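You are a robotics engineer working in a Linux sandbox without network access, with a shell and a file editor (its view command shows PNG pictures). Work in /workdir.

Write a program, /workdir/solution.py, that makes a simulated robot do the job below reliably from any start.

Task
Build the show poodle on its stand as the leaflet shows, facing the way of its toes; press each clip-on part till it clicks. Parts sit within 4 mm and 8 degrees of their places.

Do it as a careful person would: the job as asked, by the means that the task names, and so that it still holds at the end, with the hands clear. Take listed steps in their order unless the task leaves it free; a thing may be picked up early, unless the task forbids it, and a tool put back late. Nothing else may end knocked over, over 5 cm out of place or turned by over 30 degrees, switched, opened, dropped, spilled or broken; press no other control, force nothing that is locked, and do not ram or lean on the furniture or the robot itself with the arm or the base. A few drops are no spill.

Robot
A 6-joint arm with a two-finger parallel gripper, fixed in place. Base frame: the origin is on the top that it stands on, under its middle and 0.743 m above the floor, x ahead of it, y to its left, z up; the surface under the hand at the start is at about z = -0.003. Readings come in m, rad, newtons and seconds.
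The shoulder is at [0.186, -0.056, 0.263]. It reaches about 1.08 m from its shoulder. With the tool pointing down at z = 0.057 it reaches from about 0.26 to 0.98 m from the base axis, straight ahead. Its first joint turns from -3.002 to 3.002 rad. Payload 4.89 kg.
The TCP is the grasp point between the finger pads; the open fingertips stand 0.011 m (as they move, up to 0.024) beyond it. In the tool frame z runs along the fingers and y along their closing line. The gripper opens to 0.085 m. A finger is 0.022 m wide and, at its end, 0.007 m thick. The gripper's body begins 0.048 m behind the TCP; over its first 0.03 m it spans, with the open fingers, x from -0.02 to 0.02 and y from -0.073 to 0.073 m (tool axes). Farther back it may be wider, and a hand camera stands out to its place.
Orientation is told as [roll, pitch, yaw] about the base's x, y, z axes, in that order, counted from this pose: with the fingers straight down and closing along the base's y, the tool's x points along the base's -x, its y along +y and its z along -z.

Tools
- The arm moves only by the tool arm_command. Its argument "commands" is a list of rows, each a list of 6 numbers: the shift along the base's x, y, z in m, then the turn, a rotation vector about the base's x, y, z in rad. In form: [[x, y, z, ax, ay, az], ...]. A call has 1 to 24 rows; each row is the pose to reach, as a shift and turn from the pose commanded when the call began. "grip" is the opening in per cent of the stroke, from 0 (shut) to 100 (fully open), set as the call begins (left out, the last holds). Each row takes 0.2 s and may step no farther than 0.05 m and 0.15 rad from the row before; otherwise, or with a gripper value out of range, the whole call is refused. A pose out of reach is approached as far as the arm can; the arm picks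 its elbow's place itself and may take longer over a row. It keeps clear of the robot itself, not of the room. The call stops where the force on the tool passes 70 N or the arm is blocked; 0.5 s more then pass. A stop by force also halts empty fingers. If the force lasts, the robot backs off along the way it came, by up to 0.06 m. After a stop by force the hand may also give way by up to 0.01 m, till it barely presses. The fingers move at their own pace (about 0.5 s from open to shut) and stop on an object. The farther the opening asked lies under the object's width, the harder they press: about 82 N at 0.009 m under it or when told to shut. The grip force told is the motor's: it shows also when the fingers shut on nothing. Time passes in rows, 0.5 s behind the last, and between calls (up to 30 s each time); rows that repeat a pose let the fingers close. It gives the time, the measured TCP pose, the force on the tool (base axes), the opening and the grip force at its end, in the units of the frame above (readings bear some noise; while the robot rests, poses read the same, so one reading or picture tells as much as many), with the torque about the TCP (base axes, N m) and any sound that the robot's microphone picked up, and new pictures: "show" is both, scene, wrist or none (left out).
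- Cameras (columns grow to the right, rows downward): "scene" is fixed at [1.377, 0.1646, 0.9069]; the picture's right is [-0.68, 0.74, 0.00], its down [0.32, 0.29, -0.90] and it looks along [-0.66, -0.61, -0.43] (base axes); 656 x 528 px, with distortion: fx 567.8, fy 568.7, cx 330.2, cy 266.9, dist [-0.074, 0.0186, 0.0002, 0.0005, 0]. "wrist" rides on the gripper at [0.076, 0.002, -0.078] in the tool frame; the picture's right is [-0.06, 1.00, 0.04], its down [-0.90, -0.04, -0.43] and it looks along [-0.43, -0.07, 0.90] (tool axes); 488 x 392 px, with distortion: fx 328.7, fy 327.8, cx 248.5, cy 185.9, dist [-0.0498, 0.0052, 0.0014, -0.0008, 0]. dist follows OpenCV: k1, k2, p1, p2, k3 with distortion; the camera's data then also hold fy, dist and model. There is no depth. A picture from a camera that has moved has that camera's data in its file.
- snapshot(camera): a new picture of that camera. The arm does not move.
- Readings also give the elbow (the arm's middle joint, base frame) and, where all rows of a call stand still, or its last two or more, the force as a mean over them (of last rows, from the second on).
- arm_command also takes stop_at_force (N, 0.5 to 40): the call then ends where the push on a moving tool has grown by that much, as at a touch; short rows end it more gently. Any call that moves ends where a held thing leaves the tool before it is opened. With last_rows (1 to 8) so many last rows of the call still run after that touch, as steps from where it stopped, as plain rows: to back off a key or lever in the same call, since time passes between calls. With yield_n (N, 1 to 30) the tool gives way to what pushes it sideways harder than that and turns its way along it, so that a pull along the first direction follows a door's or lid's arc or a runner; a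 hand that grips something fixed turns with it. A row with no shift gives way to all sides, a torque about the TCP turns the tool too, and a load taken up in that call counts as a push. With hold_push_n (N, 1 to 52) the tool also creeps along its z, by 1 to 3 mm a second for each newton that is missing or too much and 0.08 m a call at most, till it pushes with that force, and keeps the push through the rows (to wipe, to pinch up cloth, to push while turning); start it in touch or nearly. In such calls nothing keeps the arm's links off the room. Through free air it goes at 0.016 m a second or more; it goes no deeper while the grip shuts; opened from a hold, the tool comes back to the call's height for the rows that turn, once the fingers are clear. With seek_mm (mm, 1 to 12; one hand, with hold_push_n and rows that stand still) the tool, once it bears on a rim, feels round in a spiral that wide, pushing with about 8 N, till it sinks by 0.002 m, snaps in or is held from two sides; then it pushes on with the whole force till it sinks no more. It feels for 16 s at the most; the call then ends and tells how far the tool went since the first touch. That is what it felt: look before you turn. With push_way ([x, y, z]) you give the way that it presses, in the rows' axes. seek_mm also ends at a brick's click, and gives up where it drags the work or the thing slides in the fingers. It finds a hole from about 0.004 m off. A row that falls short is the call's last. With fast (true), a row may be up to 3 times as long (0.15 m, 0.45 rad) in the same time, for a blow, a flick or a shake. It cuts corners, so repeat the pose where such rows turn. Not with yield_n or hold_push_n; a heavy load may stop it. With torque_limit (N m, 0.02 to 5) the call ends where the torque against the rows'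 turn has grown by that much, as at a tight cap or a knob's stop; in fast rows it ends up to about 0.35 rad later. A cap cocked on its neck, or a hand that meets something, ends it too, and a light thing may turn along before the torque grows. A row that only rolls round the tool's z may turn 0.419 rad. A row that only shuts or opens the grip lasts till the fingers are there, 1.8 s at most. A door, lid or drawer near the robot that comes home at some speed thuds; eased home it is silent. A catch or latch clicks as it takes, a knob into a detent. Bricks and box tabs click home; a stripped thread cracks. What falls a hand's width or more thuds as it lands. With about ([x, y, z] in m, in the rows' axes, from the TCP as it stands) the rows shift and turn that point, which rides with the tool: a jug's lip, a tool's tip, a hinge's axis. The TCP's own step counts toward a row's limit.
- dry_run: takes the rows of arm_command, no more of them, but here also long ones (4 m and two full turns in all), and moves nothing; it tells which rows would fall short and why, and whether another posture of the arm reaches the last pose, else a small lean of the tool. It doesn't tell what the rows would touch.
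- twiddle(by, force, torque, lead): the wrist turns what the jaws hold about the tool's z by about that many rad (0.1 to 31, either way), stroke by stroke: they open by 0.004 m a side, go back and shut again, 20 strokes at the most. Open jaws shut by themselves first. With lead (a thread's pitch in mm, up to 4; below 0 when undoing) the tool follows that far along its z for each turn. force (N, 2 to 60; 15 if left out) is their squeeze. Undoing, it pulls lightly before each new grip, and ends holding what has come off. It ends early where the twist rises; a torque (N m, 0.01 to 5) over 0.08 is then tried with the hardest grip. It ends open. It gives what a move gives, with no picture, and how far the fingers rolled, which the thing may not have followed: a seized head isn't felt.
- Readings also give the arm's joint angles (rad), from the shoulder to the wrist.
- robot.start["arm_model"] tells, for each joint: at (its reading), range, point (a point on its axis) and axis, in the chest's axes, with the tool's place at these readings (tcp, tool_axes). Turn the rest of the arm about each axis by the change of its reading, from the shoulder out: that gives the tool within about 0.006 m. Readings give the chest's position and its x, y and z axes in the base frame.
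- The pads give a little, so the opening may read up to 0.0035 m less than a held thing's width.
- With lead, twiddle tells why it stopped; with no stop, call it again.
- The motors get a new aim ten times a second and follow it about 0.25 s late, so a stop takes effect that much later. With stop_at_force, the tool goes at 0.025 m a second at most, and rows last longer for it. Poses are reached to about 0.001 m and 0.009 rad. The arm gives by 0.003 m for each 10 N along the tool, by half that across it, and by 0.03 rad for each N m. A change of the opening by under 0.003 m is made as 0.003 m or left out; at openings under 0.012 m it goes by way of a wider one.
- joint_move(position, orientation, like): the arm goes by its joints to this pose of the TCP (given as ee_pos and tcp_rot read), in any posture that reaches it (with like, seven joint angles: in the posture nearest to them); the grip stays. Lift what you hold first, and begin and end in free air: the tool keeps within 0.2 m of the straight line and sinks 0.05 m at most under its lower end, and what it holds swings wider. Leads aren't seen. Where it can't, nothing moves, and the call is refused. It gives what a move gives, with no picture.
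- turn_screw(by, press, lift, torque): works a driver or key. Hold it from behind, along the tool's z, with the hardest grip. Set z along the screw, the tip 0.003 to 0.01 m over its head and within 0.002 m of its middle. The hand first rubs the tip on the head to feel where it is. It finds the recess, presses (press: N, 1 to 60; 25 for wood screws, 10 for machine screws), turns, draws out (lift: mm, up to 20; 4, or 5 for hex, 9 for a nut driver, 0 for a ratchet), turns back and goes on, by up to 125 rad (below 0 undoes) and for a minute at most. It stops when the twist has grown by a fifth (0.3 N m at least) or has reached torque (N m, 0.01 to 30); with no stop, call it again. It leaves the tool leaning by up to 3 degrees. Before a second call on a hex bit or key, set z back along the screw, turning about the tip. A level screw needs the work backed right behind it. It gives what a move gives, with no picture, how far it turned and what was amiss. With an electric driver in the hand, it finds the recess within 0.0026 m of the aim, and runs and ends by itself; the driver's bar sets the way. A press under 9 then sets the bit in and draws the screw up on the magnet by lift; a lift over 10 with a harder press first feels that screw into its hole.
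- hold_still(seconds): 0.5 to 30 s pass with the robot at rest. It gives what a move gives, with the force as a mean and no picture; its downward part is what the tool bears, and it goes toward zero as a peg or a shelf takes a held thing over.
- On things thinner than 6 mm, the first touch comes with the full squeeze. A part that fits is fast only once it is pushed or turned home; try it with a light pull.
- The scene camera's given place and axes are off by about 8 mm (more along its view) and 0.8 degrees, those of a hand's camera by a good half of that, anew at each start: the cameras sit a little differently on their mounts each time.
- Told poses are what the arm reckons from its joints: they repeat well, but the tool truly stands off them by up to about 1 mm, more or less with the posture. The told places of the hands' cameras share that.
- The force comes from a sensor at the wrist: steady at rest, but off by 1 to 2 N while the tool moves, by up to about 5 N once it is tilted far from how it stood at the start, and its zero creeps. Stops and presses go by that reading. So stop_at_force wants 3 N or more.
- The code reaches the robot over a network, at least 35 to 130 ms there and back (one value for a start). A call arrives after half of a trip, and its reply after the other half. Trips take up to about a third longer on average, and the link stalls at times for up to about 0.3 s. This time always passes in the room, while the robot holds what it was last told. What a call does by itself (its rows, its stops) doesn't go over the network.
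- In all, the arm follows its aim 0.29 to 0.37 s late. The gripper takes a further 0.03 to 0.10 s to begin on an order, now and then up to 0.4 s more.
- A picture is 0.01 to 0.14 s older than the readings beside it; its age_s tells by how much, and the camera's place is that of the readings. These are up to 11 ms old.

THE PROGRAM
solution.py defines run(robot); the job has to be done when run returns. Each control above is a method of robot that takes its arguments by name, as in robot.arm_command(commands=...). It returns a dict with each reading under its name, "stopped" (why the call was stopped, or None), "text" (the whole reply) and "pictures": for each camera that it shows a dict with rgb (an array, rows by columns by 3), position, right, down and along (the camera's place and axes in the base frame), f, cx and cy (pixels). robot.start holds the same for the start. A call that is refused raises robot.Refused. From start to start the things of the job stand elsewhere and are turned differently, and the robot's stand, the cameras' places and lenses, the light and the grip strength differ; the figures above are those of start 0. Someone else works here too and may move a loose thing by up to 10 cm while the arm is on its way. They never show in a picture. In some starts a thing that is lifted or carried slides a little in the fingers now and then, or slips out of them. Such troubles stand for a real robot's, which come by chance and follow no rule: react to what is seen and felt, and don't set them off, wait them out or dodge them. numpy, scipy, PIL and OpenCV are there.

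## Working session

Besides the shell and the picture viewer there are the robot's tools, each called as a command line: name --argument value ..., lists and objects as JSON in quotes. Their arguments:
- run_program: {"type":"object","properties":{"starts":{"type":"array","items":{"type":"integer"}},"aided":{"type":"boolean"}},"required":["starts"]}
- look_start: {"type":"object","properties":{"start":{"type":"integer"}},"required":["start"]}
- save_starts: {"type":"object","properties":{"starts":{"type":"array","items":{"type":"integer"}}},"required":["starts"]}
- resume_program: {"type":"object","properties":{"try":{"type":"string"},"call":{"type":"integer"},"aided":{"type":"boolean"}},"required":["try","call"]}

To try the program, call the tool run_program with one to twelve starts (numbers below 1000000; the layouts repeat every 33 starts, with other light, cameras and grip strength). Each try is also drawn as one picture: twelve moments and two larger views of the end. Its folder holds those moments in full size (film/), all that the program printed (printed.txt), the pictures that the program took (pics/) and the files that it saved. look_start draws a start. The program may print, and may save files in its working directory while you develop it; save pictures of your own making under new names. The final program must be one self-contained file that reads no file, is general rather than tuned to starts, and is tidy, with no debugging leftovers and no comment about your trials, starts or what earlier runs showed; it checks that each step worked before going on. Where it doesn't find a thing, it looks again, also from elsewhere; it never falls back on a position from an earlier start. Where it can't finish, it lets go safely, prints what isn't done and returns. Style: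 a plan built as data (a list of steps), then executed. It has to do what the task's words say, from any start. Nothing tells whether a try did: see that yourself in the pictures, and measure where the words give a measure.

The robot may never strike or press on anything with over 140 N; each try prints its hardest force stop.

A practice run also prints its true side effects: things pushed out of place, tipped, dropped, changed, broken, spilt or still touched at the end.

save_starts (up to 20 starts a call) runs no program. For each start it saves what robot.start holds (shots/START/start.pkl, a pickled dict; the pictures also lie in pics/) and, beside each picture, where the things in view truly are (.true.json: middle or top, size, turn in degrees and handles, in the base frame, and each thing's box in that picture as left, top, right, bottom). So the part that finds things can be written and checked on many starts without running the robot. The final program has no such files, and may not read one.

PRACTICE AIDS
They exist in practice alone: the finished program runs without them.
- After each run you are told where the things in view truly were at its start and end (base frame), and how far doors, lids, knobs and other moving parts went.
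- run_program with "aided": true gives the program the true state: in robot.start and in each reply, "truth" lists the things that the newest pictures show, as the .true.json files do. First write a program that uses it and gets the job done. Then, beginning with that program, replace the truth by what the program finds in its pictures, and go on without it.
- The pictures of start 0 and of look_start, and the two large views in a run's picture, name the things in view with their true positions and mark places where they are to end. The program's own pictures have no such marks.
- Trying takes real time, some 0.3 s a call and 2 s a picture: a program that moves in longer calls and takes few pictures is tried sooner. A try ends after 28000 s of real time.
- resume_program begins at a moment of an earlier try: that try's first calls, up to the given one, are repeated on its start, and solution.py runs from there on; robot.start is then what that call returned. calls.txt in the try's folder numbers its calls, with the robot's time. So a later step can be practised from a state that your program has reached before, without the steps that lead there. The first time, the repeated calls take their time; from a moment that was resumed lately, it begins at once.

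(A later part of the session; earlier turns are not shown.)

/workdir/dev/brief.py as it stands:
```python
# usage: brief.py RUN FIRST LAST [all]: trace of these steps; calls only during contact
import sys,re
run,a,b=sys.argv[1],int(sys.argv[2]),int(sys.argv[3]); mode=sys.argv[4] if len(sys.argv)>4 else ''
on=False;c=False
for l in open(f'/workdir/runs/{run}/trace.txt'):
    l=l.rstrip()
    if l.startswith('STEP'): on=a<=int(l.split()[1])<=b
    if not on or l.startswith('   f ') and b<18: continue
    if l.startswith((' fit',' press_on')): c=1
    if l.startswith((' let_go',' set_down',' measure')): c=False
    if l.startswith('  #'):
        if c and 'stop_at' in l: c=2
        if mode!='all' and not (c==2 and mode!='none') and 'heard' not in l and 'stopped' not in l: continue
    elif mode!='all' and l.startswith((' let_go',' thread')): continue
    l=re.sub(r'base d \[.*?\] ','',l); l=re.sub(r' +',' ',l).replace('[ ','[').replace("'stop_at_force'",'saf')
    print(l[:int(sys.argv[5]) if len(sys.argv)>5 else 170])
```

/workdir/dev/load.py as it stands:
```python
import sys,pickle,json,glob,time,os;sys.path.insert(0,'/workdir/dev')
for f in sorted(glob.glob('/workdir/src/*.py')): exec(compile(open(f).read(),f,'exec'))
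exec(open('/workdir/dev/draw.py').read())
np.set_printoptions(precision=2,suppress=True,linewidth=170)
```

```bash
cd /workdir && cat dev/hooks.py dev/debug.py dev/build.sh
```

```text
def _survey(self, c, r, w):
    a = self.arm; st = self.room.built[0]
    L('SURVEY scale %.4f bench %.1f' % (self.room.scale, self.room.bench * 1e3), 'corr', a.camera.correction.p * 1e3, np.degrees(rotvec_of(a.camera.correction.R)).round(2).tolist(), len(self.room.loose), 'parts', len(self.room.pegs), 'pegs')
    for t in self.room.things: L('   s', t.kind.name, t.centre * 1e3, 'tilt %.0f' % tilt(t), terr(t)); note('survey', t)
wrap(Lookout, 'survey', None, _survey)
def _measure(self, c, r, t):
    L(' measure', t.kind.name, t.centre * 1e3, 'moved', (t.centre - c) * 1e3, 'tilt %.0f' % tilt(t), terr(t), 'like %.2f views %d' % (likeness(t, r, self.room.things), len(r)) if r else 'GONE'); note('measure', t)
wrap(Lookout, 'measure', lambda self, t: t.centre, _measure)
def _load(self, c, r, v, *a, **k):
    t = self.arm.load
    L(' load d', (t.centre - c.centre) * 1e3, 'base d', (t.pose.p - c.pose.p) * 1e3, 'rot', np.degrees(rotvec_of(t.pose.R @ c.pose.R.T)), 'slant %.1f' % np.degrees(angle_between(t.axis, -EZ)), 'agree %.2f' % agreement(self.arm.held, [v]), terr(self.arm.held)); note('load', self.arm.held)
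wrap(Lookout, 'measure_load', lambda self, v, *a, **k: self.arm.load.at(self.arm.load.pose), _load)
def _model(self, c, r, v, o=()):
    t = self.room.built[0]
    L(' model d', (t.pose.p - c.p) * 1e3, 'yaw %.2f' % np.degrees(rotvec_of(t.pose.R @ c.R.T))[2], 'agree %.2f' % agreement(Group(self.room.built), v, o), r, terr(t), *(("headyaw %.1f" % np.degrees(bearing(self.room.head[0].pose.R[:, 0])), [u["yaw"] for u in self.arm.robot.truth if "head" in u["name"]]) if self.room.head else ())); note('model', t)
wrap(Lookout, 'measure_model', lambda self, *a: self.room.built[0].pose, _model)
def _seated(self, c, r, t, step):
    P = [self.room.seat(step)]
    L(' seated', t.kind.name, 'd', (t.pose.p - P[0].p) * 1e3, 'rot', np.degrees(rotvec_of(t.pose.R @ P[0].R.T)), terr(t), '' if r else 'NOT SEEN'); note('seated', t)
wrap(Lookout, 'measure_seated', None, _seated)
wrap(Builder, 'close_on', lambda self, t, g, goal: L(' grasp w%.1f o%.1f m%.1f tilt%.0f slant%.0f' % (g.width * 1e3, g.opening * 1e3, g.merit, np.degrees(angle_between(g.tool.R[:, 2], -EZ)), np.degrees(angle_between(g.tool.R[:, 2], -t.axis))), g.stages), lambda self, c, r, *a: L('  gap %.1f/%.0f' % (self.arm.gap * 1e3, self.arm.reading['grasp_force']), r))
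_g = grasps
def grasps(t, arm, *a):
    t0 = time.process_time(); r = _g(t, arm, *a)
    if len(r) < 10: L(' GRASPS', len(r))
    return r
for _n in ('set_down', 'fit', 'let_go', 'recover', 'thread', 'press_on', 'straighten_head', 'shove'): wrap(Builder, _n, lambda self, *a, _n=_n, **k: L(' ' + _n))
wrap(Lookout, 'search', lambda self, *a: L(' SEARCH', a[0].name, a[1][0] * 1e3, len(a[1])))
wrap(Builder, 'tool_for', None, lambda self, c, r, s: L(' home', r.p * 1e3))
_ti = Trouble.__init__
def _tr(self, *a): Exception.__init__(self, *a); L(' TROUBLE', *a)
Trouble.__init__ = _tr


# ======== development wrapper (not part of the final program) ========
import pickle, time, sys, traceback, os
np.set_printoptions(precision=1, suppress=True, linewidth=200)
cv2.setNumThreads(1)
class Spy:
    def __init__(s, robot, start=None, n=0):
        s.r, s.start, s.Refused, s.n, s.truth, s.pics, s.t = robot, start or robot.start, robot.Refused, n, robot.start.get('truth') or [], [], 0
        s.f = open('trace.txt', 'w')
    def log(s, *a): print(*a, file=s.f, flush=True)
    def __getattr__(s, name):
        def call(**k):
            if s.n > 2100: raise KeyboardInterrupt('too many calls')
            r = getattr(s.r, name)(**k); s.n += 1
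            if r.get('truth'): s.truth = r['truth']
            if name == 'snapshot':
                a = getattr(B[0], 'arm', None) if B else None
                s.pics.append(dict(n=s.n, cam=k['camera'], pic=r['pictures'][k['camera']], truth=r.get('truth'), reading={x: y for x, y in (a.reading if a else s.start).items() if x != 'pictures'}, who=[f.name for f in traceback.extract_stack()[-7:-1]]))
                s.log(f'  #{s.n} pic', s.pics[-1]['who'][-2])
            elif name == 'dry_run':
                if 'would fall short' in r: s.log(f'  #{s.n} dry', r['text'][:130])
            else:
                s.t = r['t']
                extra = {x: y for x, y in r.items() if x not in ('text', 't', 'ee_pos', 'tcp_rot', 'contact_force', 'torque', 'finger_gap', 'grasp_force', 'joint angles', 'elbow', 'chest position', 'chest axes', 'truth', 'pictures') and not x.startswith(('joints allow', 'stopped in', 'mean force')) and y is not None}
                if 'changed by as much' in str(extra.get('stopped')): extra['stopped'] = extra['stopped'][11:17] + 'force'
                s.log(f'  #{s.n} t{r["t"]:.0f}', len(k.get('commands', [])), np.array(k['commands'][-1][:3]) * 1e3 if 'commands' in k else name, {x: round(y, 1) if isinstance(y, float) else y for x, y in k.items() if x != 'commands'} or '', '->', np.array(r['ee_pos']) * 1e3, 'F', r['contact_force'], 'gap %.1f/%.0f' % (r['finger_gap'] * 1e3, r['grasp_force']), extra or '')
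            return r
        return call
B = []; FITS = []
def dump(t): return (t.kind.name, t.pose.p, t.pose.R, t.scale)
def terr(t):
    c = [u for u in B[0].arm.robot.truth if t.kind.name.replace('pompom', 'pompon').replace('tail', 'poodle tail') in u['name']]
    if not c: return ''
    u = min(c, key=lambda u: length(t.centre - u['centre']))
    return f'err {(t.centre - u["centre"]) * 1e3} truetilt {u["tilt"]}'
def tilt(t): return np.degrees(angle_between(t.axis, EZ))
def note(tag, t):
    a = B[0].arm; FITS.append((a.robot.n, tag, dump(t), [dump(o) for o in a.room.things if o is not t], a.camera.correction.p, a.camera.correction.R))
def wrap(cls, name, before=None, after=None):
    if not hasattr(cls, name): return
    f = getattr(cls, name)
    def g(self, *a, **k):
        c = before(self, *a, **k) if before else None
        r = f(self, *a, **k)
        if after: after(self, c, r, *a, **k)
        return r
    setattr(cls, name, g)
def L(*a): B[0].arm.robot.log(*a)
exec(HOOKS)
def save_state(b, k):
    r = b.room
    pickle.dump(dict(n=b.arm.robot.n, start={x: y for x, y in b.arm.robot.start.items()}, bench=r.bench, scale=r.scale, pegs=r.pegs, mats=[(m.pose.p, m.pose.R, m.half) for m in r.mats], leaf=(r.leaflet.kind.points, r.leaflet.pose.p, r.leaflet.pose.R),
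                     built=[dump(t) for t in r.built], loose=[dump(t) for t in r.loose], cam=(b.arm.camera.correction.p, b.arm.camera.correction.R, b.arm.camera.white), mount=(b.arm.mount.p, b.arm.mount.R), reading={x: y for x, y in b.arm.reading.items() if x != 'pictures'}), open(f'state{k}.pkl', 'wb'))
KINDS = {k.name: k for k in list(globals().values()) if isinstance(k, Kind)}
def undump(d): return Thing(KINDS[d[0]], Pose(d[1], turn(rotvec_of(d[2]))), d[3])
def load_state(b, s):
    r = b.room; r.bench, r.scale, r.pegs = s['bench'], s['scale'], s['pegs'] if RESUME[0] > '013' else s['pegs'][:80:8] - [.002, 0, .006]
    for p, R, h in s['mats']:
        m = Mat.__new__(Mat); m.pose, m.half = Pose(p, R), h; r.mats.append(m)
    r.leaflet = Thing(Kind('leaflet', [Piece(s['leaf'][0] / MM, 'steel')]), Pose(*s['leaf'][1:]))
    r.built, r.loose = [undump(d) for d in s['built']], [undump(d) for d in s['loose']]
    b.arm.camera.correction, b.arm.camera.white = Pose(*s['cam'][:2]), s['cam'][2]
real_run = run
def run(robot):
    s = pickle.load(open(f'/workdir/runs/{RESUME[0]}/state{RESUME[1]}.pkl', 'rb')) if RESUME else None
    spy = Spy(robot, {**s['start'], **{x: y for x, y in s['reading'].items()}} if s else None, s['n'] if s else 0)
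    wrap(Builder, '__init__', lambda self, r: B.append(self))
    first = RESUME[1] if RESUME else 0
    all_steps = list(PLAN)
    _sv = Lookout.survey
    Lookout.survey = (lambda self, w: load_state(B[0], s)) if s else (lambda self, w: _sv(self, [x.kind for x in all_steps]))
    def pre(self, step):
        k = all_steps.index(step); save_state(self, k); L(f'STEP {k} {step.kind.name} call {spy.n} t {spy.t:.0f} cpu {time.process_time():.0f}')
    wrap(Builder, 'carry_out', pre)
    _co = Builder.carry_out
    Builder.carry_out = lambda self, step: _co(self, step) if first <= PLAN.index(step) < LAST else None
    if LAST < 18: Builder.inspect = lambda self: ['cut short']
    wrap(Builder, 'inspect', lambda self: (save_state(self, 18), L(f'STEP 18 inspect call {spy.n}')), lambda self, c, r: [L('   f', t.kind.name, self.room.built[0].local(t.pose.p) * 1e3, 'tilt %.1f' % tilt(t), terr(t)) for t in self.room.built])
    def bark(*a): raise KeyboardInterrupt('cpu watchdog')
    try:
        import signal; signal.signal(signal.SIGVTALRM, bark); signal.setitimer(signal.ITIMER_VIRTUAL, 1100)
    except Exception as e: L('no watchdog', e)
    try:
        real_run(spy)
    except BaseException:
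        L(traceback.format_exc()); print(traceback.format_exc()[-500:])
    finally:
        try: save_state(B[0], 'end')
        except Exception: L(traceback.format_exc())
        L(f'END call {spy.n} t {spy.t:.0f} cpu {time.process_time():.0f}')
        pickle.dump((spy.pics, FITS), open('log.pkl', 'wb'))
#!/bin/bash
# usage: build.sh final | build.sh [LAST] [RUN STEP]
cd /workdir
if [ "$1" = final ]; then cat src/*.py > solution.py; exit; fi
R=None; [ -n "$2" ] && R="('$2',$3)" && python3 -c "import pickle;print('resume call',pickle.load(open('runs/$2/state$3.pkl','rb'))['n'])"
(cat src/*.py; echo; echo "LAST=${1:-18}; RESUME=$R"; echo 'HOOKS=r"""'; cat dev/hooks.py $EXTRA; echo '"""'; cat dev/debug.py) > solution.py
python3 -c "import solution"
```

```bash
cd /workdir && python3 dev/brief.py 021_start32 6 6 all 200 | grep -v " dry " | head -120
```

```text
STEP 6 foreleg call 361 t 601 cpu 74
 #363 t607 21 [-321.5 -307. -91.7] {'grip': 100.0} -> [137.5 -877.1 100.2] F [0.5, -0.5, 0.2] gap 85.1/0
 #364 t608 1 [0. 0. 0.] {'grip': 100.0} -> [137.7 -877. 100.1] F [0.7, -0.4, 0.3] gap 85.1/0
 #365 pic look
 #367 t613 21 [-10.3 21. 137. ] {'grip': 100.0} -> [127.6 -856.4 237.4] F [0.8, -1.7, 0.1] gap 85.1/0
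 #368 t616 9 [-2.4 2.3 -137.5] {'grip': 100.0} -> [125.3 -853.6 99.9] F [0.7, -2.0, 0.1] gap 85.1/0
 #369 pic look
 measure foreleg [149.3 -858.8 10.7] moved [-0.4 -0.1 1.1] tilt 87 err [1.3 0.2 1.7] truetilt 88 like 0.98 views 2
 #371 t621 15 [23.4 -2.6 -37.1] {'grip': 46.0} -> [148.3 -856.3 62.5] F [1.2, 0.2, 0.0] gap 39.6/0
 #372 pic pick
 TROUBLE it has moved
 #374 t624 7 [13.8 -20.5 39. ] {'grip': 100.0} -> [162.1 -876.7 101.6] F [0.9, -0.1, 0.3] gap 85.1/0
 #375 pic look
 #377 t629 21 [-14.5 12.7 2.1] {'grip': 100.0} -> [148. -864. 104.2] F [1.5, 0.9, 0.0] gap 85.1/0
 #378 t631 2 [-0.7 0.7 0.3] {'grip': 100.0} -> [147.4 -863.4 103.9] F [1.6, 0.8, -0.4] gap 85.1/0
 #379 pic look
 #381 t636 21 [-10.9 31. 162. ] {'grip': 100.0} -> [135.8 -832.2 266.1] F [1.0, -0.2, 0.1] gap 85.1/0
 #382 t641 21 [-11.8 -21.5 -127. ] {'grip': 100.0} -> [124.3 -853.8 138.7] F [0.5, -1.0, -0.1] gap 85.1/0
 #383 t643 3 [-0. 0. -38.2] {'grip': 100.0} -> [124.3 -854.2 101.2] F [0.8, -1.4, 0.2] gap 85.1/0
 #384 pic look
 measure foreleg [149.3 -858.8 10.7] moved [0. 0. 0.] tilt 87 err [29.3 -84.8 1.7] truetilt 87 GONE
 SEARCH foreleg [149.3 -858.8 10.7] 1
 #386 t646 7 [-83.7 0.3 106.8] {'grip': 100.0} -> [40.4 -854. 207.7] F [1.2, -1.6, 0.5] gap 85.1/0
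 #387 pic look
 #389 t651 21 [173.1 56.1 31.6] {'grip': 100.0} -> [213.9 -797.9 239.2] F [0.2, 0.6, 0.4] gap 85.1/0
 #390 t653 4 [16. 12.5 -31.3] {'grip': 100.0} -> [229.9 -784.9 207.7] F [0.3, 0.7, 0.2] gap 85.1/0
 #391 pic look
 #393 t658 21 [-60. -53.9 25.3] {'grip': 100.0} -> [169.6 -839.1 232.9] F [0.5, -0.1, -0.4] gap 85.1/0
 #394 t661 9 [-26.9 -17.5 1.6] {'grip': 100.0} -> [143.1 -856.3 234.5] F [0.4, -0.4, 0.4] gap 85.1/0
 #395 pic look
 #397 t664 4 [-20. 62.4 -20.9] {'grip': 100.0} -> [122.8 -794.4 213.7] F [0.8, -0.3, -0.1] gap 85.1/0
 #398 pic look
 #400 t670 21 [-29.8 -4.2 99.6] {'grip': 100.0} -> [93.2 -798.8 313.9] F [1.7, -0.7, -0.4] gap 85.1/0
 #401 t674 21 [-32.1 5.4 -29.6] {'grip': 100.0} -> [61.4 -792.3 284.4] F [1.3, -1.9, -0.3] gap 85.1/0
 #402 t677 6 [0. 0. -150.6] {'grip': 100.0} -> [61.1 -792.9 133. ] F [1.3, -2.0, 0.0] gap 85.1/0
 #403 pic look
 measure foreleg [120.1 -774. 10.4] moved [-0.1 -0.1 0.2] tilt 87 err [0.1 -0. 1.4] truetilt 87 like 0.99 views 2
 #405 t681 10 [40.7 4.1 -97.1] {'grip': 100.0} -> [101.6 -788.8 36.2] F [1.4, -1.5, -0.8] gap 85.1/0
 #406 pic pick
 grasp w78.9 o85.0 m-16.9 tilt38 slant90 2
 #407 t683 6 [9.1 7.9 -15.3] {saf: 6} -> [111. -780.9 20.7] F [1.4, -1.6, -0.9] gap 85.1/0
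 #408 t684 2 [-0.3 -0. 0.2] -> [110.4 -781.6 20.7] F [1.7, -1.6, -0.8] gap 85.1/0
 #409 t686 3 [0. 0. 0.] {'grip': 79.8} -> [109.8 -781. 22. ] F [0.9, -0.8, 1.7] gap 68.3/1
 gap 68.3/1 False
 #410 t688 3 [0. 0. 0.] {'grip': 100.0} -> [110.5 -781.3 21.5] F [1.9, -1.6, -0.9] gap 85.1/0
 #411 t689 3 [-8.7 -7.5 14.4] -> [101.6 -788.6 35.8] F [0.8, -1.7, -1.1] gap 85.1/0
 TROUBLE the fingers did not get hold of it
 #413 t692 10 [-41. -4.3 97.7] {'grip': 100.0} -> [60.7 -792.4 133.4] F [1.0, -1.8, -1.1] gap 85.1/0
 #414 pic look
 #416 t698 21 [82. 7.1 164.3] {'grip': 100.0} -> [142.9 -785.5 297.4] F [1.1, 0.0, -0.5] gap 85.1/0
 #417 t703 21 [91.9 6.8 -118. ] {'grip': 100.0} -> [234.8 -779. 179.4] F [0.8, 2.0, 0.0] gap 85.1/0
 #418 pic look
 measure foreleg [118.3 -766.6 10.1] moved [-1.6 7.1 -0.4] tilt 87 err [0.3 -0.6 1.1] truetilt 87 like 0.99 views 2
 #420 t709 21 [-154.9 -20.5 -35. ] {'grip': 100.0} -> [79.9 -799. 144.7] F [1.1, -1.8, -1.5] gap 85.1/0
 #421 t711 5 [17.7 17.7 -110.5] {'grip': 100.0} -> [97.5 -781.9 34.6] F [1.6, -1.9, -0.8] gap 85.1/0
 shove
 #423 t719 21 [-25.1 44.4 274. ] {'grip': 0.0} -> [72.6 -737.7 307.9] F [1.1, -1.6, -1.2] gap 0.0/47
 #424 t724 21 [-22.1 -27.3 -175.1] {'grip': 0.0} -> [49.9 -764.5 133.1] F [1.5, -1.0, -0.8] gap 0.0/46
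 #425 t725 3 [0. 0. -70.] {'grip': 0.0} -> [49.9 -764.3 62.8] F [1.5, -0.9, -0.7] gap 0.0/46
 #426 t728 10 [14.4 13.5 -28.2] {saf: 4} -> [64.4 -750.8 34.7] F [1.7, -1.5, -0.8] gap 0.0/47
 #427 t731 15 [45.8 -26.5 -0.1] {saf: 3} -> [88. -764.6 34.9] F [1.0, -1.8, -0.1] gap 0.0/46 {'stopped': 'row 9:force'}
 #428 t733 6 [-16. -16. 33.] -> [71.9 -780.3 67.5] F [1.6, -0.6, -1.1] gap 0.0/46
 TROUBLE it lay too close to something
 SEARCH foreleg [118.3 -766.6 10.1] 1
 #430 t737 14 [21.3 -33.9 160.9] {'grip': 100.0} -> [93.1 -814.4 228.5] F [0.8, 0.1, -0.5] gap 84.9/0
 #431 pic look
 #433 t742 21 [-73.3 93.9 -20.5] {'grip': 100.0} -> [19. -720.9 208.7] F [0.3, -1.4, -0.3] gap 84.9/0
 #434 t743 1 [0. 0. 0.] {'grip': 100.0} -> [19. -720.6 208.3] F [0.5, -1.2, -0.6] gap 84.9/0
 #435 pic look
 #437 t749 21 [142.2 -41.6 96. ] {'grip': 100.0} -> [161.6 -761.8 304.5] F [1.0, 0.3, -0.3] gap 84.9/0
 #438 t752 12 [65.7 -9.3 -96.3] {'grip': 100.0} -> [227.3 -771.6 207.5] F [0.8, 1.5, -0.3] gap 84.9/0
 #439 pic look
 #441 t754 4 [10.7 -3.4 -27.9] {'grip': 100.0} -> [238.1 -774.8 179.7] F [0.3, 2.0, -1.0] gap 84.9/0
 #442 pic look
 #444 t760 21 [-97.3 -6.8 118.3] {'grip': 100.0} -> [140.9 -781.4 297.8] F [1.5, -0.2, -0.4] gap 84.9/0
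 #445 t765 21 [-76.7 -7.7 -164.6] {'grip': 100.0} -> [64. -789.4 133. ] F [0.8, -0.9, -0.3] gap 84.9/0
 #446 pic look
 measure foreleg [123.3 -770. 10.3] moved [-0. 0.1 -0.1] tilt 87 err [1.3 0. 1.3] truetilt 87 like 0.99 views 2
 #448 t771 21 [54.4 33.2 208.4] {'grip': 33.2} -> [118.3 -755.8 342.3] F [1.3, -1.7, -1.2] gap 28.1/0
 #449 t776 21 [65.9 53.9 1.6] {'grip': 33.2} -> [184.4 -701.8 343.4] F [1.6, -0.6, -1.1] gap 28.1/0
 #450 t780 11 [-74.4 -88.5 -281.9] {'grip': 33.2} -> [109.9 -790.4 61.7] F [1.9, -0.1, -0.9] gap 28.1/0
 shove
 #452 t787 21 [-30.1 10.1 -0.7] {'grip': 0.0} -> [79.9 -780.7 61.2] F [2.0, -0.9, -0.8] gap 0.0/71 {'the upper arm leant on something, up to 12 N': ''}
 #453 t792 21 [-24.8 14.8 -5.7] {'grip': 0.0} -> [55. -765.2 54.7] F [1.2, -1.5, -0.9] gap 0.0/71
 #454 t795 10 [14. 13.7 -28.2] {saf: 4} -> [68.9 -751.8 27.2] F [1.1, -1.1, -1.0] gap 0.0/71
 #455 t798 10 [25.4 -20.9 -0.7] {saf: 3} -> [94.2 -773.3 26.1] F [1.2, -1.0, -1.0] gap 0.0/71
 #456 t800 6 [-16. -16. 33.] -> [78.4 -788.9 59.6] F [1.2, -0.9, -1.0] gap 0.0/71
 TROUBLE it lay too close to something
 SEARCH foreleg [123.3 -770. 10.3] 1
 #458 t804 15 [19.8 -28.7 168.8] {'grip': 100.0} -> [98.4 -817.5 228.6] F [1.0, 0.0, -0.7] gap 84.9/0
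 #459 pic look
 #461 t810 21 [-73.6 93.6 -20.6] {'grip': 100.0} -> [24.5 -723.9 207.3] F [-0.4, -0.9, -0.1] gap 84.9/0
 #462 t811 1 [0. 0. 0.] {'grip': 100.0} -> [24.6 -723.9 207.3] F [-0.6, -0.9, 0.2] gap 84.9/0
 #463 pic look
 #465 t816 21 [132.9 -40.1 96.1] {'grip': 100.0} -> [156.9 -764. 303.3] F [0.3, 0.6, -0.4] gap 84.9/0
 #466 t819 12 [74.4 -10.9 -95.4] {'grip': 100.0} -> [231.9 -775.1 208.2] F [0.5, 1.6, -0.4] gap 84.9/0
 #467 pic look
 #469 t825 19 [-89.6 -33.5 -63.6] {'grip': 100.0} -> [142.5 -808.6 144.7] F [1.2, 0.3, -0.2] gap 84.9/0
 #470 pic look
 #472 t830 21 [-57.2 47.4 167. ] {'grip': 100.0} -> [85.1 -761. 311.5] F [0.6, -0.3, -0.5] gap 84.9/0
 #473 t835 21 [-54. 30.4 -97.4] {'grip': 100.0} -> [31.2 -731.1 214.5] F [-0.3, -1.6, 0.2] gap 84.9/0
 #474 t836 2 [0. 0. -35.] {'grip': 100.0} -> [31.5 -730.2 179.2] F [-0.2, -1.4, -0.3] gap 84.9/0
 #475 pic look
 measure foreleg [134.8 -779.3 10.6] moved [-0.7 -0.1 0.6] tilt 87 err [0.8 -0.3 1.6] truetilt 87 like 0.99 views 2
 #477 t843 21 [81.7 -62.8 -144.8] {'grip': 99.8} -> [112.9 -793.5 34.7] F [0.5, -1.4, -0.2] gap 84.9/0
 #478 t844 1 [0. 0. 0.] {'grip': 99.8} -> [112.9 -793.6 34.7] F [0.2, -1.6, -0.3] gap 84.9/0
 shove
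 #480 t849 6 [-41.9 27.5 21.1] {'grip': 0.0} -> [70.7 -765.9 55.3] F [1.2, -1.3, -0.4] gap 0.0/64
 #481 t852 10 [14.2 13.8 -28.4] {saf: 4} -> [85. -751.8 27.2] F [1.1, -1.1, -0.9] gap 0.0/64
 #482 t854 6 [10.9 -13.3 -0.3] {saf: 3} -> [96.1 -765.3 26.6] F [0.1, -0.8, 0.3] gap 0.0/64
 #483 t856 6 [-16. -16. 33.] -> [79.6 -781.3 60.2] F [1.8, -1.5, -0.8] gap 0.0/64
 TROUBLE it lay too close to something
 SEARCH foreleg [134.8 -779.3 10.6] 1
 #485 t859 12 [30.2 -45.6 168.2] {'grip': 100.0} -> [110.5 -826.7 228.3] F [0.4, 0.0, 0.1] gap 85.1/0
 #486 pic look
 #488 t865 21 [-74.2 93.6 -20.3] {'grip': 100.0} -> [35.9 -733.4 207.5] F [-0.1, -1.5, -0.8] gap 85.1/0
 #489 t866 1 [0. 0. 0.] {'grip': 100.0} -> [35.9 -733.5 207.4] F [-0.1, -1.6, -0.5] gap 85.1/0
 #490 pic look
 #492 t871 21 [133. -40.7 96.3] {'grip': 100.0} -> [169.2 -774.4 304. ] F [0.5, 0.6, 0.3] gap 85.1/0
 #493 t874 12 [74.6 -10. -95.7] {'grip': 100.0} -> [243.6 -784.5 208. ] F [0.2, 0.9, 0.0] gap 85.1/0
```

```bash
cd /workdir && grep -n "leant\|hardest" runs/0[12]*/trace.txt | cut -c1-260 | awk -F: '{c[$1]++; if (c[$1]<=4) print}' | head -40; python3 dev/show.py 021_start32 /tmp/a.png 395r 398 403 418
```

```text
runs/017_start0/trace.txt:277:  #801 t1255 2 [-0.4  0.1 -2.7]  -> [ 290.7 -555.6  231.4] F [-1.7, -0.9, 4.7] gap 0.0/65 {'stopped': 'stopped in row 2: the force on the tool passed its limit at 74 N (the readings are from after the stop); the commanded pose is 
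runs/017_start0/trace.txt:278:  #802 t1256 2 [ 1.1  0.9 -2.7]  -> [ 291.5 -555.4  231.4] F [-2.8, -1.4, 8.8] gap 0.0/65 {'stops so far': '1, the hardest at 74 N'}
runs/017_start0/trace.txt:279:  #803 t1257 2 [ 1.   0.8 -2.7]  -> [ 292.5 -555.7  231.5] F [-3.7, -1.9, 15.2] gap 0.0/66 {'stops so far': '1, the hardest at 74 N'}
runs/017_start0/trace.txt:280:  #804 t1258 2 [ 0.8  0.7 -2.7]  -> [ 293.  -555.3  231.5] F [-4.6, -2.6, 21.2] gap 0.0/66 {'stops so far': '1, the hardest at 74 N'}
runs/018_start1/trace.txt:1049:  #884 t1528 5 [ -14.8   22.4 -106.4]  -> [ 443.7 -333.4  131.8] F [0.9, 1.4, -0.7] gap 42.4/55 {'stopped': 'stopped in row 4: the force on the tool passed its limit at 93 N (the readings are from after the stop); the commanded p
runs/018_start1/trace.txt:1051:  #885 t1529 21 [   0.     0.  -102.5] {'stop_at_force': 5} -> [ 444.2 -333.6  126.7] F [0.2, 1.5, 1.4] gap 42.4/70 {'stopped': 'row 4:force', 'stops so far': '1, the hardest at 93 N'}
runs/018_start1/trace.txt:1053:  #886 t1530 3 [0. 0. 0.] {'grip': 73.4} -> [ 444.2 -333.6  126.6] F [0.5, 1.2, 0.5] gap 62.9/0 {'stops so far': '1, the hardest at 93 N'}
runs/018_start1/trace.txt:1054:  #887 t1532 6 [-0.4  0.7 48. ]  -> [ 443.4 -332.8  174.6] F [0.9, 1.9, 0.1] gap 62.9/0 {'stops so far': '1, the hardest at 93 N'}
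runs/018_start2/trace.txt:960:  #799 t1379 21 [  66.6  225.7 -213.8]  -> [552.6 -19.5 137.5] F [0.4, -1.3, 5.9] gap 47.6/58 {'stopped': 'stopped in row 21: the force on the tool passed its limit at 74 N (the readings are from after the stop); the commanded pos
runs/018_start2/trace.txt:962:  #800 t1380 21 [   0.     0.  -103.1] {'stop_at_force': 5} -> [552.6 -19.5 137.5] F [-0.1, -1.2, 1.0] gap 47.6/57 {'stopped': 'row 2:force', 'stops so far': '1, the hardest at 74 N'}
runs/018_start2/trace.txt:964:  #801 t1381 3 [0. 0. 0.] {'grip': 79.5} -> [552.5 -19.5 137.5] F [0.2, -0.6, 0.0] gap 68.4/0 {'stops so far': '1, the hardest at 74 N'}
runs/018_start2/trace.txt:965:  #802 t1383 6 [-2.   0.7 48. ]  -> [550.2 -18.6 185.4] F [0.4, -0.9, -0.2] gap 68.4/0 {'stops so far': '1, the hardest at 74 N'}
runs/018_start7/trace.txt:988:  #851 t1500 19 [  84.5  244.2 -223.6]  -> [ 540.9 -233.6  129. ] F [-2.1, -0.3, 5.7] gap 46.4/41 {'stopped': 'stopped in row 19: the force on the tool passed its limit at 149 N (the readings are from after the stop); the commande
runs/018_start7/trace.txt:991:  #853 t1508 6 [-11.8  11.  -67.1]  -> [ 530.5 -224.8  128.9] F [0.3, -0.6, 1.9] gap 46.4/41 {'stopped': 'stopped in row 5: the force on the tool passed its limit at 110 N (the readings are from after the stop); the commanded pose
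runs/018_start7/trace.txt:994:  #855 t1515 6 [ -1.4   2.2 -67. ]  -> [ 531.1 -225.8  129. ] F [-0.4, -0.1, 4.7] gap 46.4/40 {'stopped': 'stopped in row 5: the force on the tool passed its limit at 101 N (the readings are from after the stop); the commanded pos
runs/018_start7/trace.txt:997:  #857 t1522 6 [ -2.    3.2 -67.1]  -> [ 530.7 -224.7  128.9] F [-0.1, -1.7, 2.2] gap 46.4/41 {'stopped': 'stopped in row 5: the force on the tool passed its limit at 110 N (the readings are from after the stop); the commanded pos
runs/019_start28/trace.txt:963:  #811 t1116 3 [0. 0. 0.] {'grip': 15.9} -> [253.7 -46.6  25.4] F [1.2, -0.3, 1.7] gap 21.9/91 {'stopped': 'stopped in row 3: the force on the tool passed its limit at 70 N (the readings are from after the stop); the commanded po
runs/019_start28/trace.txt:965:  #812 t1118 4 [ 0.  0. 16.]  -> [253.2 -46.6  41.6] F [0.7, -0.8, 1.0] gap 21.9/91 {'stops so far': '1, the hardest at 70 N'}
runs/019_start28/trace.txt:966:  #813 t1119 3 [ 0.  0. 20.]  -> [253.4 -46.3  60.8] F [0.3, -1.0, 0.9] gap 21.9/91 {'stops so far': '1, the hardest at 70 N'}
runs/019_start28/trace.txt:971:  #816 t1124 15 [271.7 -15.1  -0.9]  -> [525.  -61.5  60. ] F [-0.3, -1.2, 1.7] gap 21.3/86 {'stops so far': '1, the hardest at 70 N'}
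runs/021_start25/trace.txt:308:  #269 t398 15 [ 46.9   7.2 -55.9] {'grip': 60.0} -> [ 397.2 -845.9   58.1] F [-0.4, -0.5, 0.2] gap 50.8/0 {'the upper arm leant on something, up to 11 N': ''}
runs/021_start25/trace.txt:312:  #271 t400 9 [ 11.3   4.8 -26.5] {'stop_at_force': 6} -> [ 408.  -842.5   36. ] F [-1.1, -0.4, -0.1] gap 50.8/0 {'the upper arm leant on something, up to 50 N': '', 'hardest press of base, trunk or arm so far': '50 N'}
runs/021_start25/trace.txt:313:  #272 t401 2 [ 0.5  1.4 -4.4]  -> [ 408.9 -841.2   32.1] F [-1.0, 0.1, -0.3] gap 50.8/0 {'the upper arm leant on something, up to 49 N': '', 'hardest press of base, trunk or arm so far': '50 N'}
runs/021_start25/trace.txt:314:  #273 t403 3 [0. 0. 0.] {'grip': 28.2} -> [ 408.4 -841.    32.5] F [-0.5, -0.4, -0.1] gap 34.0/57 {'the upper arm leant on something, up to 54 N': '', 'hardest press of base, trunk or arm so far': '54 N'}
runs/021_start3/trace.txt:1185:  #985 t1502 17 [  8.3 -44.6  37.9] {'grip': 100.0} -> [ 483.8 -180.7   56.1] F [54.4, -34.0, -16.6] gap 83.9/0 {'stopped': 'stopped in row 3: the force on the tool passed its limit at 271 N (the readings are from after the stop)
runs/021_start3/trace.txt:1187:  #987 t1505 17 [-28.5  13.5  39.4] {'grip': 100.0} -> [ 512.1 -243.    45.5] F [3.2, -14.0, -9.5] gap 83.3/0 {'stopped': 'stopped in row 4: the force on the tool passed its limit at 92 N (the readings are from after the stop); t
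runs/021_start3/trace.txt:1210:  #1006 t1596 2 [ 0.  0. 20.]  -> [ 510.5 -247.1   45.9] F [4.6, -8.0, -6.1] gap 84.4/0 {'out of reach, approached as far as the arm can': 'row 1 (row 1: joint 5 at its end (1 is at the shoulder); short by 0.02 m and 0.0 rad)', '
runs/021_start32/trace.txt:522:  #452 t787 21 [-30.1  10.1  -0.7] {'grip': 0.0} -> [  79.9 -780.7   61.2] F [2.0, -0.9, -0.8] gap 0.0/71 {'the upper arm leant on something, up to 12 N': ''}
runs/021_start32/trace.txt:569:  #505 t903 21 [  60.8  -46.9 -239.6] {'grip': 100.0} -> [ 113.8 -795.    42.7] F [0.6, -1.5, -1.1] gap 85.1/0 {'the upper arm leant on something, up to 33 N': '', 'hardest press of base, trunk or arm so far': '33 N'}
runs/021_start32/trace.txt:570:  #506 t904 2 [ 0.  -0.  -6.9] {'grip': 100.0} -> [ 113.7 -795.8   36.9] F [1.2, -1.6, -0.8] gap 85.1/0 {'the upper arm leant on something, up to 39 N': '', 'hardest press of base, trunk or arm so far': '39 N'}
runs/021_start32/trace.txt:572:  #508 t910 15 [24.9 -0.7 27.1] {'grip': 0.0} -> [ 138.2 -795.    59.5] F [1.3, -1.2, -0.9] gap 0.0/72 {'the upper arm leant on something, up to 42 N': '', 'hardest press of base, trunk or arm so far': '42 N'}
runs/021_start6/trace.txt:923:  #889 t1516 6 [-31.1 -31.7  18.1]  -> [ 520.5 -668.   103.8] F [3.3, 0.3, 0.6] gap 30.8/0 {'stopped': 'stopped in row 6: the arm was blocked (upper arm on something outside); the commanded pose is now the measured one', 'the uppe
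runs/021_start6/trace.txt:924:  #891 t1522 21 [47.8 27.2 15.8] {'grip': 100.0} -> [ 568.5 -640.5  119.5] F [-0.5, -0.1, -0.2] gap 85.0/0 {'the upper arm leant on something, up to 15 N': '', 'hardest press of base, trunk or arm so far': '75 N', 'stops so far': 
runs/021_start6/trace.txt:925:  #892 t1522 1 [0. 0. 0.] {'grip': 100.0} -> [ 568.5 -640.7  119.6] F [-0.5, -0.2, -0.1] gap 85.0/0 {'hardest press of base, trunk or arm so far': '75 N', 'stops so far': 1}
runs/021_start6/trace.txt:927:  #895 t1528 21 [14.9 15.8 -0.5] {'grip': 100.0} -> [ 583.3 -625.   119.3] F [-1.1, -0.6, 0.2] gap 85.0/0 {'hardest press of base, trunk or arm so far': '75 N', 'stops so far': 1}
runs/021_start8/trace.txt:1120:  #906 t1372 7 [-0.2 -0.1 -5.9] {'stop_at_force': 3} -> [ 405.6 -319.4   27.2] F [1.7, 1.8, 1.2] gap 18.7/59 {'the forearm leant on something, up to 35 N': '', 'hardest press of base, trunk or arm so far': '35 N'}
runs/021_start8/trace.txt:1122:  #907 t1373 3 [0. 0. 0.] {'grip': 38.1} -> [ 404.7 -319.8   27.5] F [1.4, 1.7, 1.5] gap 32.8/0 {'the forearm leant on something, up to 35 N': '', 'hardest press of base, trunk or arm so far': '35 N'}
runs/021_start8/trace.txt:1123:  #908 t1375 6 [ 29.5 -29.5  23.7]  -> [ 432.4 -347.2   48.1] F [0.9, 1.6, 1.0] gap 32.8/0 {'the forearm leant on something, up to 32 N': '', 'hardest press of base, trunk or arm so far': '35 N'}
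runs/021_start8/trace.txt:1124:  #910 t1379 17 [-40.9  24.4  34.2] {'grip': 100.0} -> [ 391.8 -323.4   82. ] F [1.7, -0.3, -0.1] gap 85.1/0 {'hardest press of base, trunk or arm so far': '35 N'}
```

View /tmp/a.png

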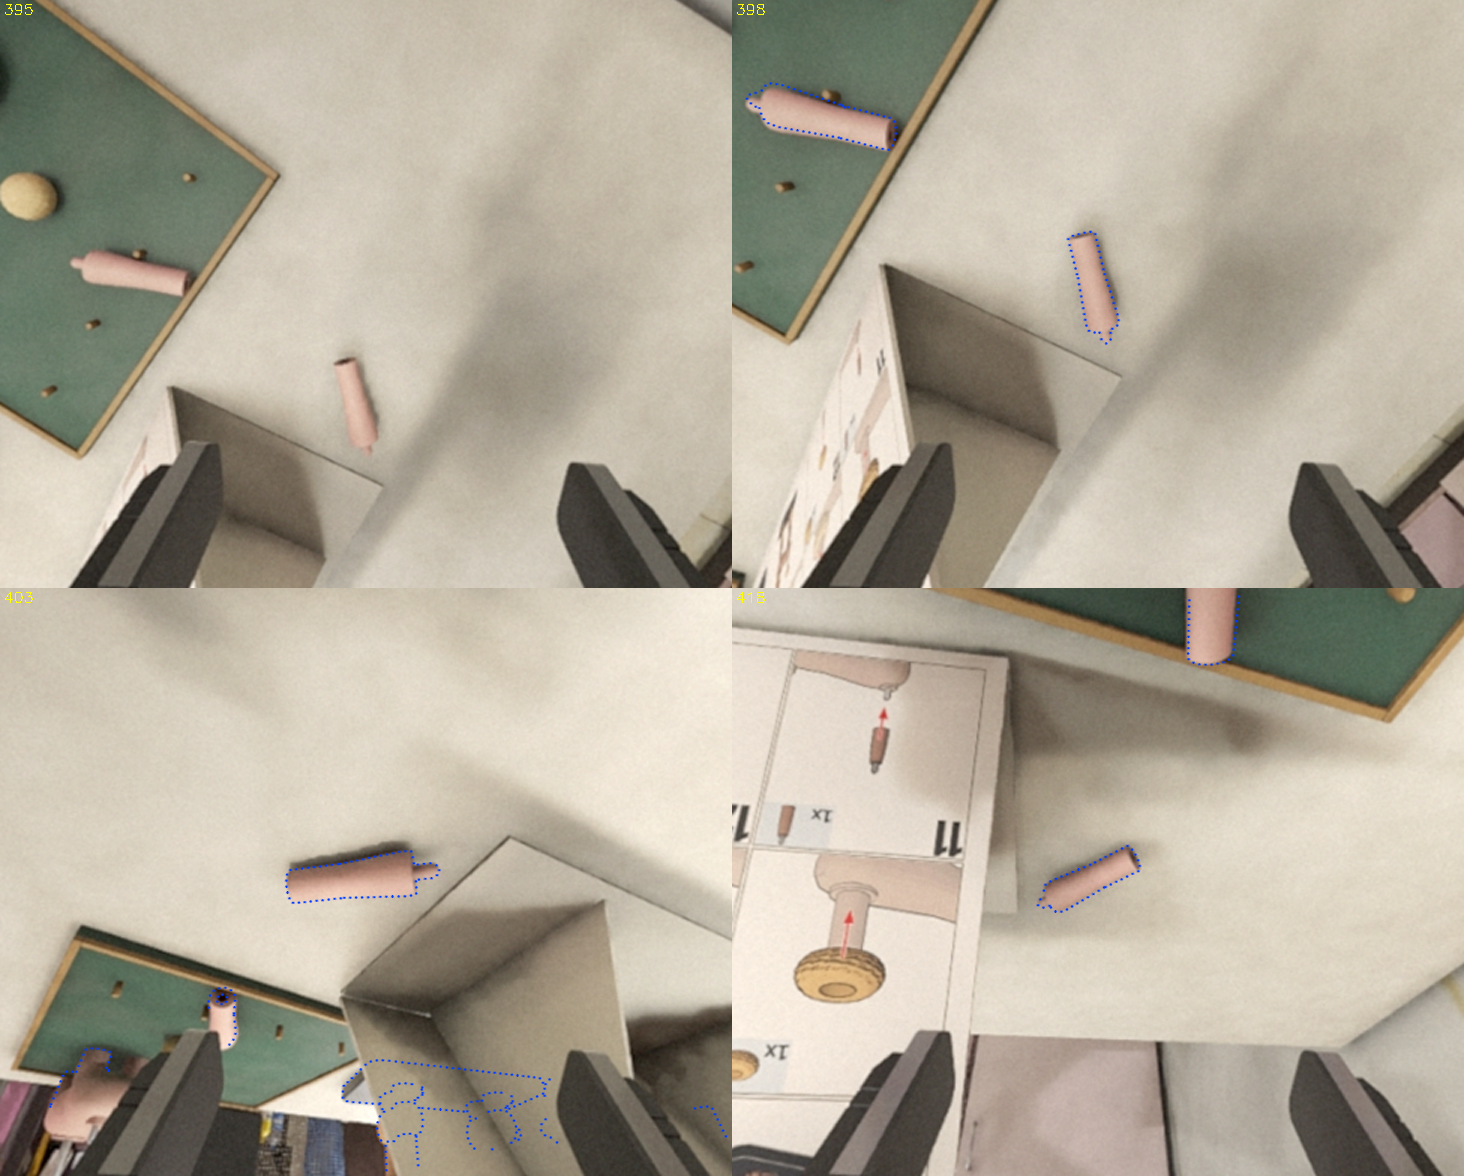

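```bash
cd /workdir && grep -c "leant" runs/0[012]*/trace.txt | grep -v ":0"; grep -h "leant" runs/021*/trace.txt | sed 's/hardest.*//' | cut -c1-250; head -c 1500 runs/021_start25/calls.txt; echo; grep -n "^ *27[012] " runs/021_start25/calls.txt | cut -c1-600
```

```text
runs/021_start25/trace.txt:6
runs/021_start32/trace.txt:10
runs/021_start6/trace.txt:2
runs/021_start8/trace.txt:3
  #269 t398 15 [ 46.9   7.2 -55.9] {'grip': 60.0} -> [ 397.2 -845.9   58.1] F [-0.4, -0.5, 0.2] gap 50.8/0 {'the upper arm leant on something, up to 11 N': ''}
  #271 t400 9 [ 11.3   4.8 -26.5] {'stop_at_force': 6} -> [ 408.  -842.5   36. ] F [-1.1, -0.4, -0.1] gap 50.8/0 {'the upper arm leant on something, up to 50 N': '', '
  #272 t401 2 [ 0.5  1.4 -4.4]  -> [ 408.9 -841.2   32.1] F [-1.0, 0.1, -0.3] gap 50.8/0 {'the upper arm leant on something, up to 49 N': '', '
  #273 t403 3 [0. 0. 0.] {'grip': 28.2} -> [ 408.4 -841.    32.5] F [-0.5, -0.4, -0.1] gap 34.0/57 {'the upper arm leant on something, up to 54 N': '', '
  #274 t404 4 [ 0.  0. 16.]  -> [ 409.7 -839.    43. ] F [-0.2, -0.6, -0.9] gap 34.0/56 {'the upper arm leant on something, up to 54 N': '', '
  #275 t405 3 [ 0. -0. 20.]  -> [ 409.6 -839.4   62.7] F [-0.9, 0.0, -0.8] gap 34.0/56 {'the upper arm leant on something, up to 11 N': '', '
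  #452 t787 21 [-30.1  10.1  -0.7] {'grip': 0.0} -> [  79.9 -780.7   61.2] F [2.0, -0.9, -0.8] gap 0.0/71 {'the upper arm leant on something, up to 12 N': ''}
  #505 t903 21 [  60.8  -46.9 -239.6] {'grip': 100.0} -> [ 113.8 -795.    42.7] F [0.6, -1.5, -1.1] gap 85.1/0 {'the upper arm leant on something, up to 33 N': '', '
  #506 t904 2 [ 0.  -0.  -6.9] {'grip': 100.0} -> [ 113.7 -795.8   36.9] F [1.2, -1.6, -0.8] gap 85.1/0 {'the upper arm leant on something, up to 39 N': '', '
  #508 t910 15 [24.9 -0.7 27.1] {'grip': 0.0} -> [ 138.2 -795.    59.5] F [1.3, -1.2, -0.9] gap 0.0/72 {'the upper arm leant on something, up to 42 N': '', '
  #531 t957 8 [  35.4  -35.4 -215.2] {'grip': 99.8} -> [ 113.3 -795.3   38.5] F [0.3, -1.5, -0.9] gap 85.1/0 {'the upper arm leant on something, up to 47 N': '', '
  #533 t963 15 [20.1  4.  25. ] {'grip': 0.0} -> [ 133.8 -790.7   59.1] F [0.9, -1.5, -0.9] gap 0.0/72 {'the upper arm leant on something, up to 46 N': '', '
  #610 t1123 8 [  35.4  -35.4 -215.3] {'grip': 100.0} -> [ 114.3 -793.7   36.5] F [0.2, -2.1, -0.6] gap 85.1/0 {'the upper arm leant on something, up to 27 N': '', '
  #612 t1129 15 [24.  -2.6 27.3] {'grip': 0.0} -> [ 138.2 -795.6   61.4] F [0.5, -1.7, -0.9] gap 0.0/66 {'the upper arm leant on something, up to 24 N': '', '
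  #661 t1229 8 [  35.4  -35.4 -214.9] {'grip': 99.8} -> [ 114.8 -793.8   36.9] F [0.2, -1.9, -0.8] gap 84.9/0 {'the upper arm leant on something, up to 27 N': '', '
  #663 t1235 15 [23.2 -2.5 26.8] {'grip': 0.0} -> [ 137.7 -795.6   61.4] F [1.1, -1.5, -1.1] gap 0.0/63 {'the upper arm leant on something, up to 26 N': '', '
  #889 t1516 6 [-31.1 -31.7  18.1]  -> [ 520.5 -668.   103.8] F [3.3, 0.3, 0.6] gap 30.8/0 {'stopped': 'stopped in row 6: the arm was blocked (upper arm on something outside); the commanded pose is now the measured one', 'the upper arm leant on somet
  #891 t1522 21 [47.8 27.2 15.8] {'grip': 100.0} -> [ 568.5 -640.5  119.5] F [-0.5, -0.1, -0.2] gap 85.0/0 {'the upper arm leant on something, up to 15 N': '', '
  #906 t1372 7 [-0.2 -0.1 -5.9] {'stop_at_force': 3} -> [ 405.6 -319.4   27.2] F [1.7, 1.8, 1.2] gap 18.7/59 {'the forearm leant on something, up to 35 N': '', '
  #907 t1373 3 [0. 0. 0.] {'grip': 38.1} -> [ 404.7 -319.8   27.5] F [1.4, 1.7, 1.5] gap 32.8/0 {'the forearm leant on something, up to 35 N': '', '
  #908 t1375 6 [ 29.5 -29.5  23.7]  -> [ 432.4 -347.2   48.1] F [0.9, 1.6, 1.0] gap 32.8/0 {'the forearm leant on something, up to 32 N': '', '
1 0.1 s snapshot
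2 1.9 s arm_command
3 2.0 s dry_run
4 6.4 s arm_command
5 6.5 s snapshot
6 6.5 s dry_run
7 9.6 s arm_command
8 9.6 s snapshot
9 9.7 s dry_run
10 14.5 s arm_command
11 16.1 s arm_command
12 16.2 s snapshot
13 16.2 s dry_run
14 20.3 s arm_command
15 20.3 s snapshot
16 20.4 s dry_run
17 25.2 s arm_command
18 29.0 s arm_command
19 29.1 s snapshot
20 29.1 s dry_run
21 31.6 s arm_command
22 31.6 s snapshot
23 31.7 s dry_run
24 33.5 s arm_command
25 33.5 s snapshot
26 33.6 s dry_run
27 36.4 s arm_command
28 36.5 s snapshot
29 36.6 s dry_run
30 39.2 s arm_command
31 39.2 s snapshot
32 39.3 s dry_run
33 41.5 s arm_command
34 41.6 s snapshot
35 41.6 s dry_run
36 44.5 s arm_command
37 44.5 s snapshot
38 47.9 s dry_run
39 51.8 s arm_command
40 51.8 s snapshot
41 51.9 s dry_run
42 56.5 s arm_command
43 56.6 s snapshot
44 56.7 s dry_run
45 61.1 s arm_command
46 61.1 s snapshot
47 61.3 s dry_run
48 64.1 s arm_command
49 64.1 s snapshot
50 64.2 s dry_run
51 67.4 s arm_command
52 67.5 s snapshot
53 68.2 s dry_run
54 69.4 s arm_command
55 69.5 s snapshot
56 69.5 s dry_run
57 74.4 s arm_command
58 74.4 s snapshot
59 74.5 s dry_run
60 79.0 s arm_command
61 79.0 s snapshot
62 79.1 s dry_run
63 81.9 s arm_command
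64 82.0 s snapshot
65 82.1 s dry_run
66 84.9 s arm_command
67 85.0 s snapshot
68 115.0 s dry_run
69 119.6 s arm_command
70 119.7 s snapshot
71 119.9 s dry_run
72 124.3 s arm_command
73 124.3 s snapshot
74 127.7 s dry_run
75 131.1 s arm_command
76 131.2 s snapshot
77 133.8
270:270 397.7 s snapshot
271:271 400.2 s arm_command
272:272 401.2 s arm_command
```

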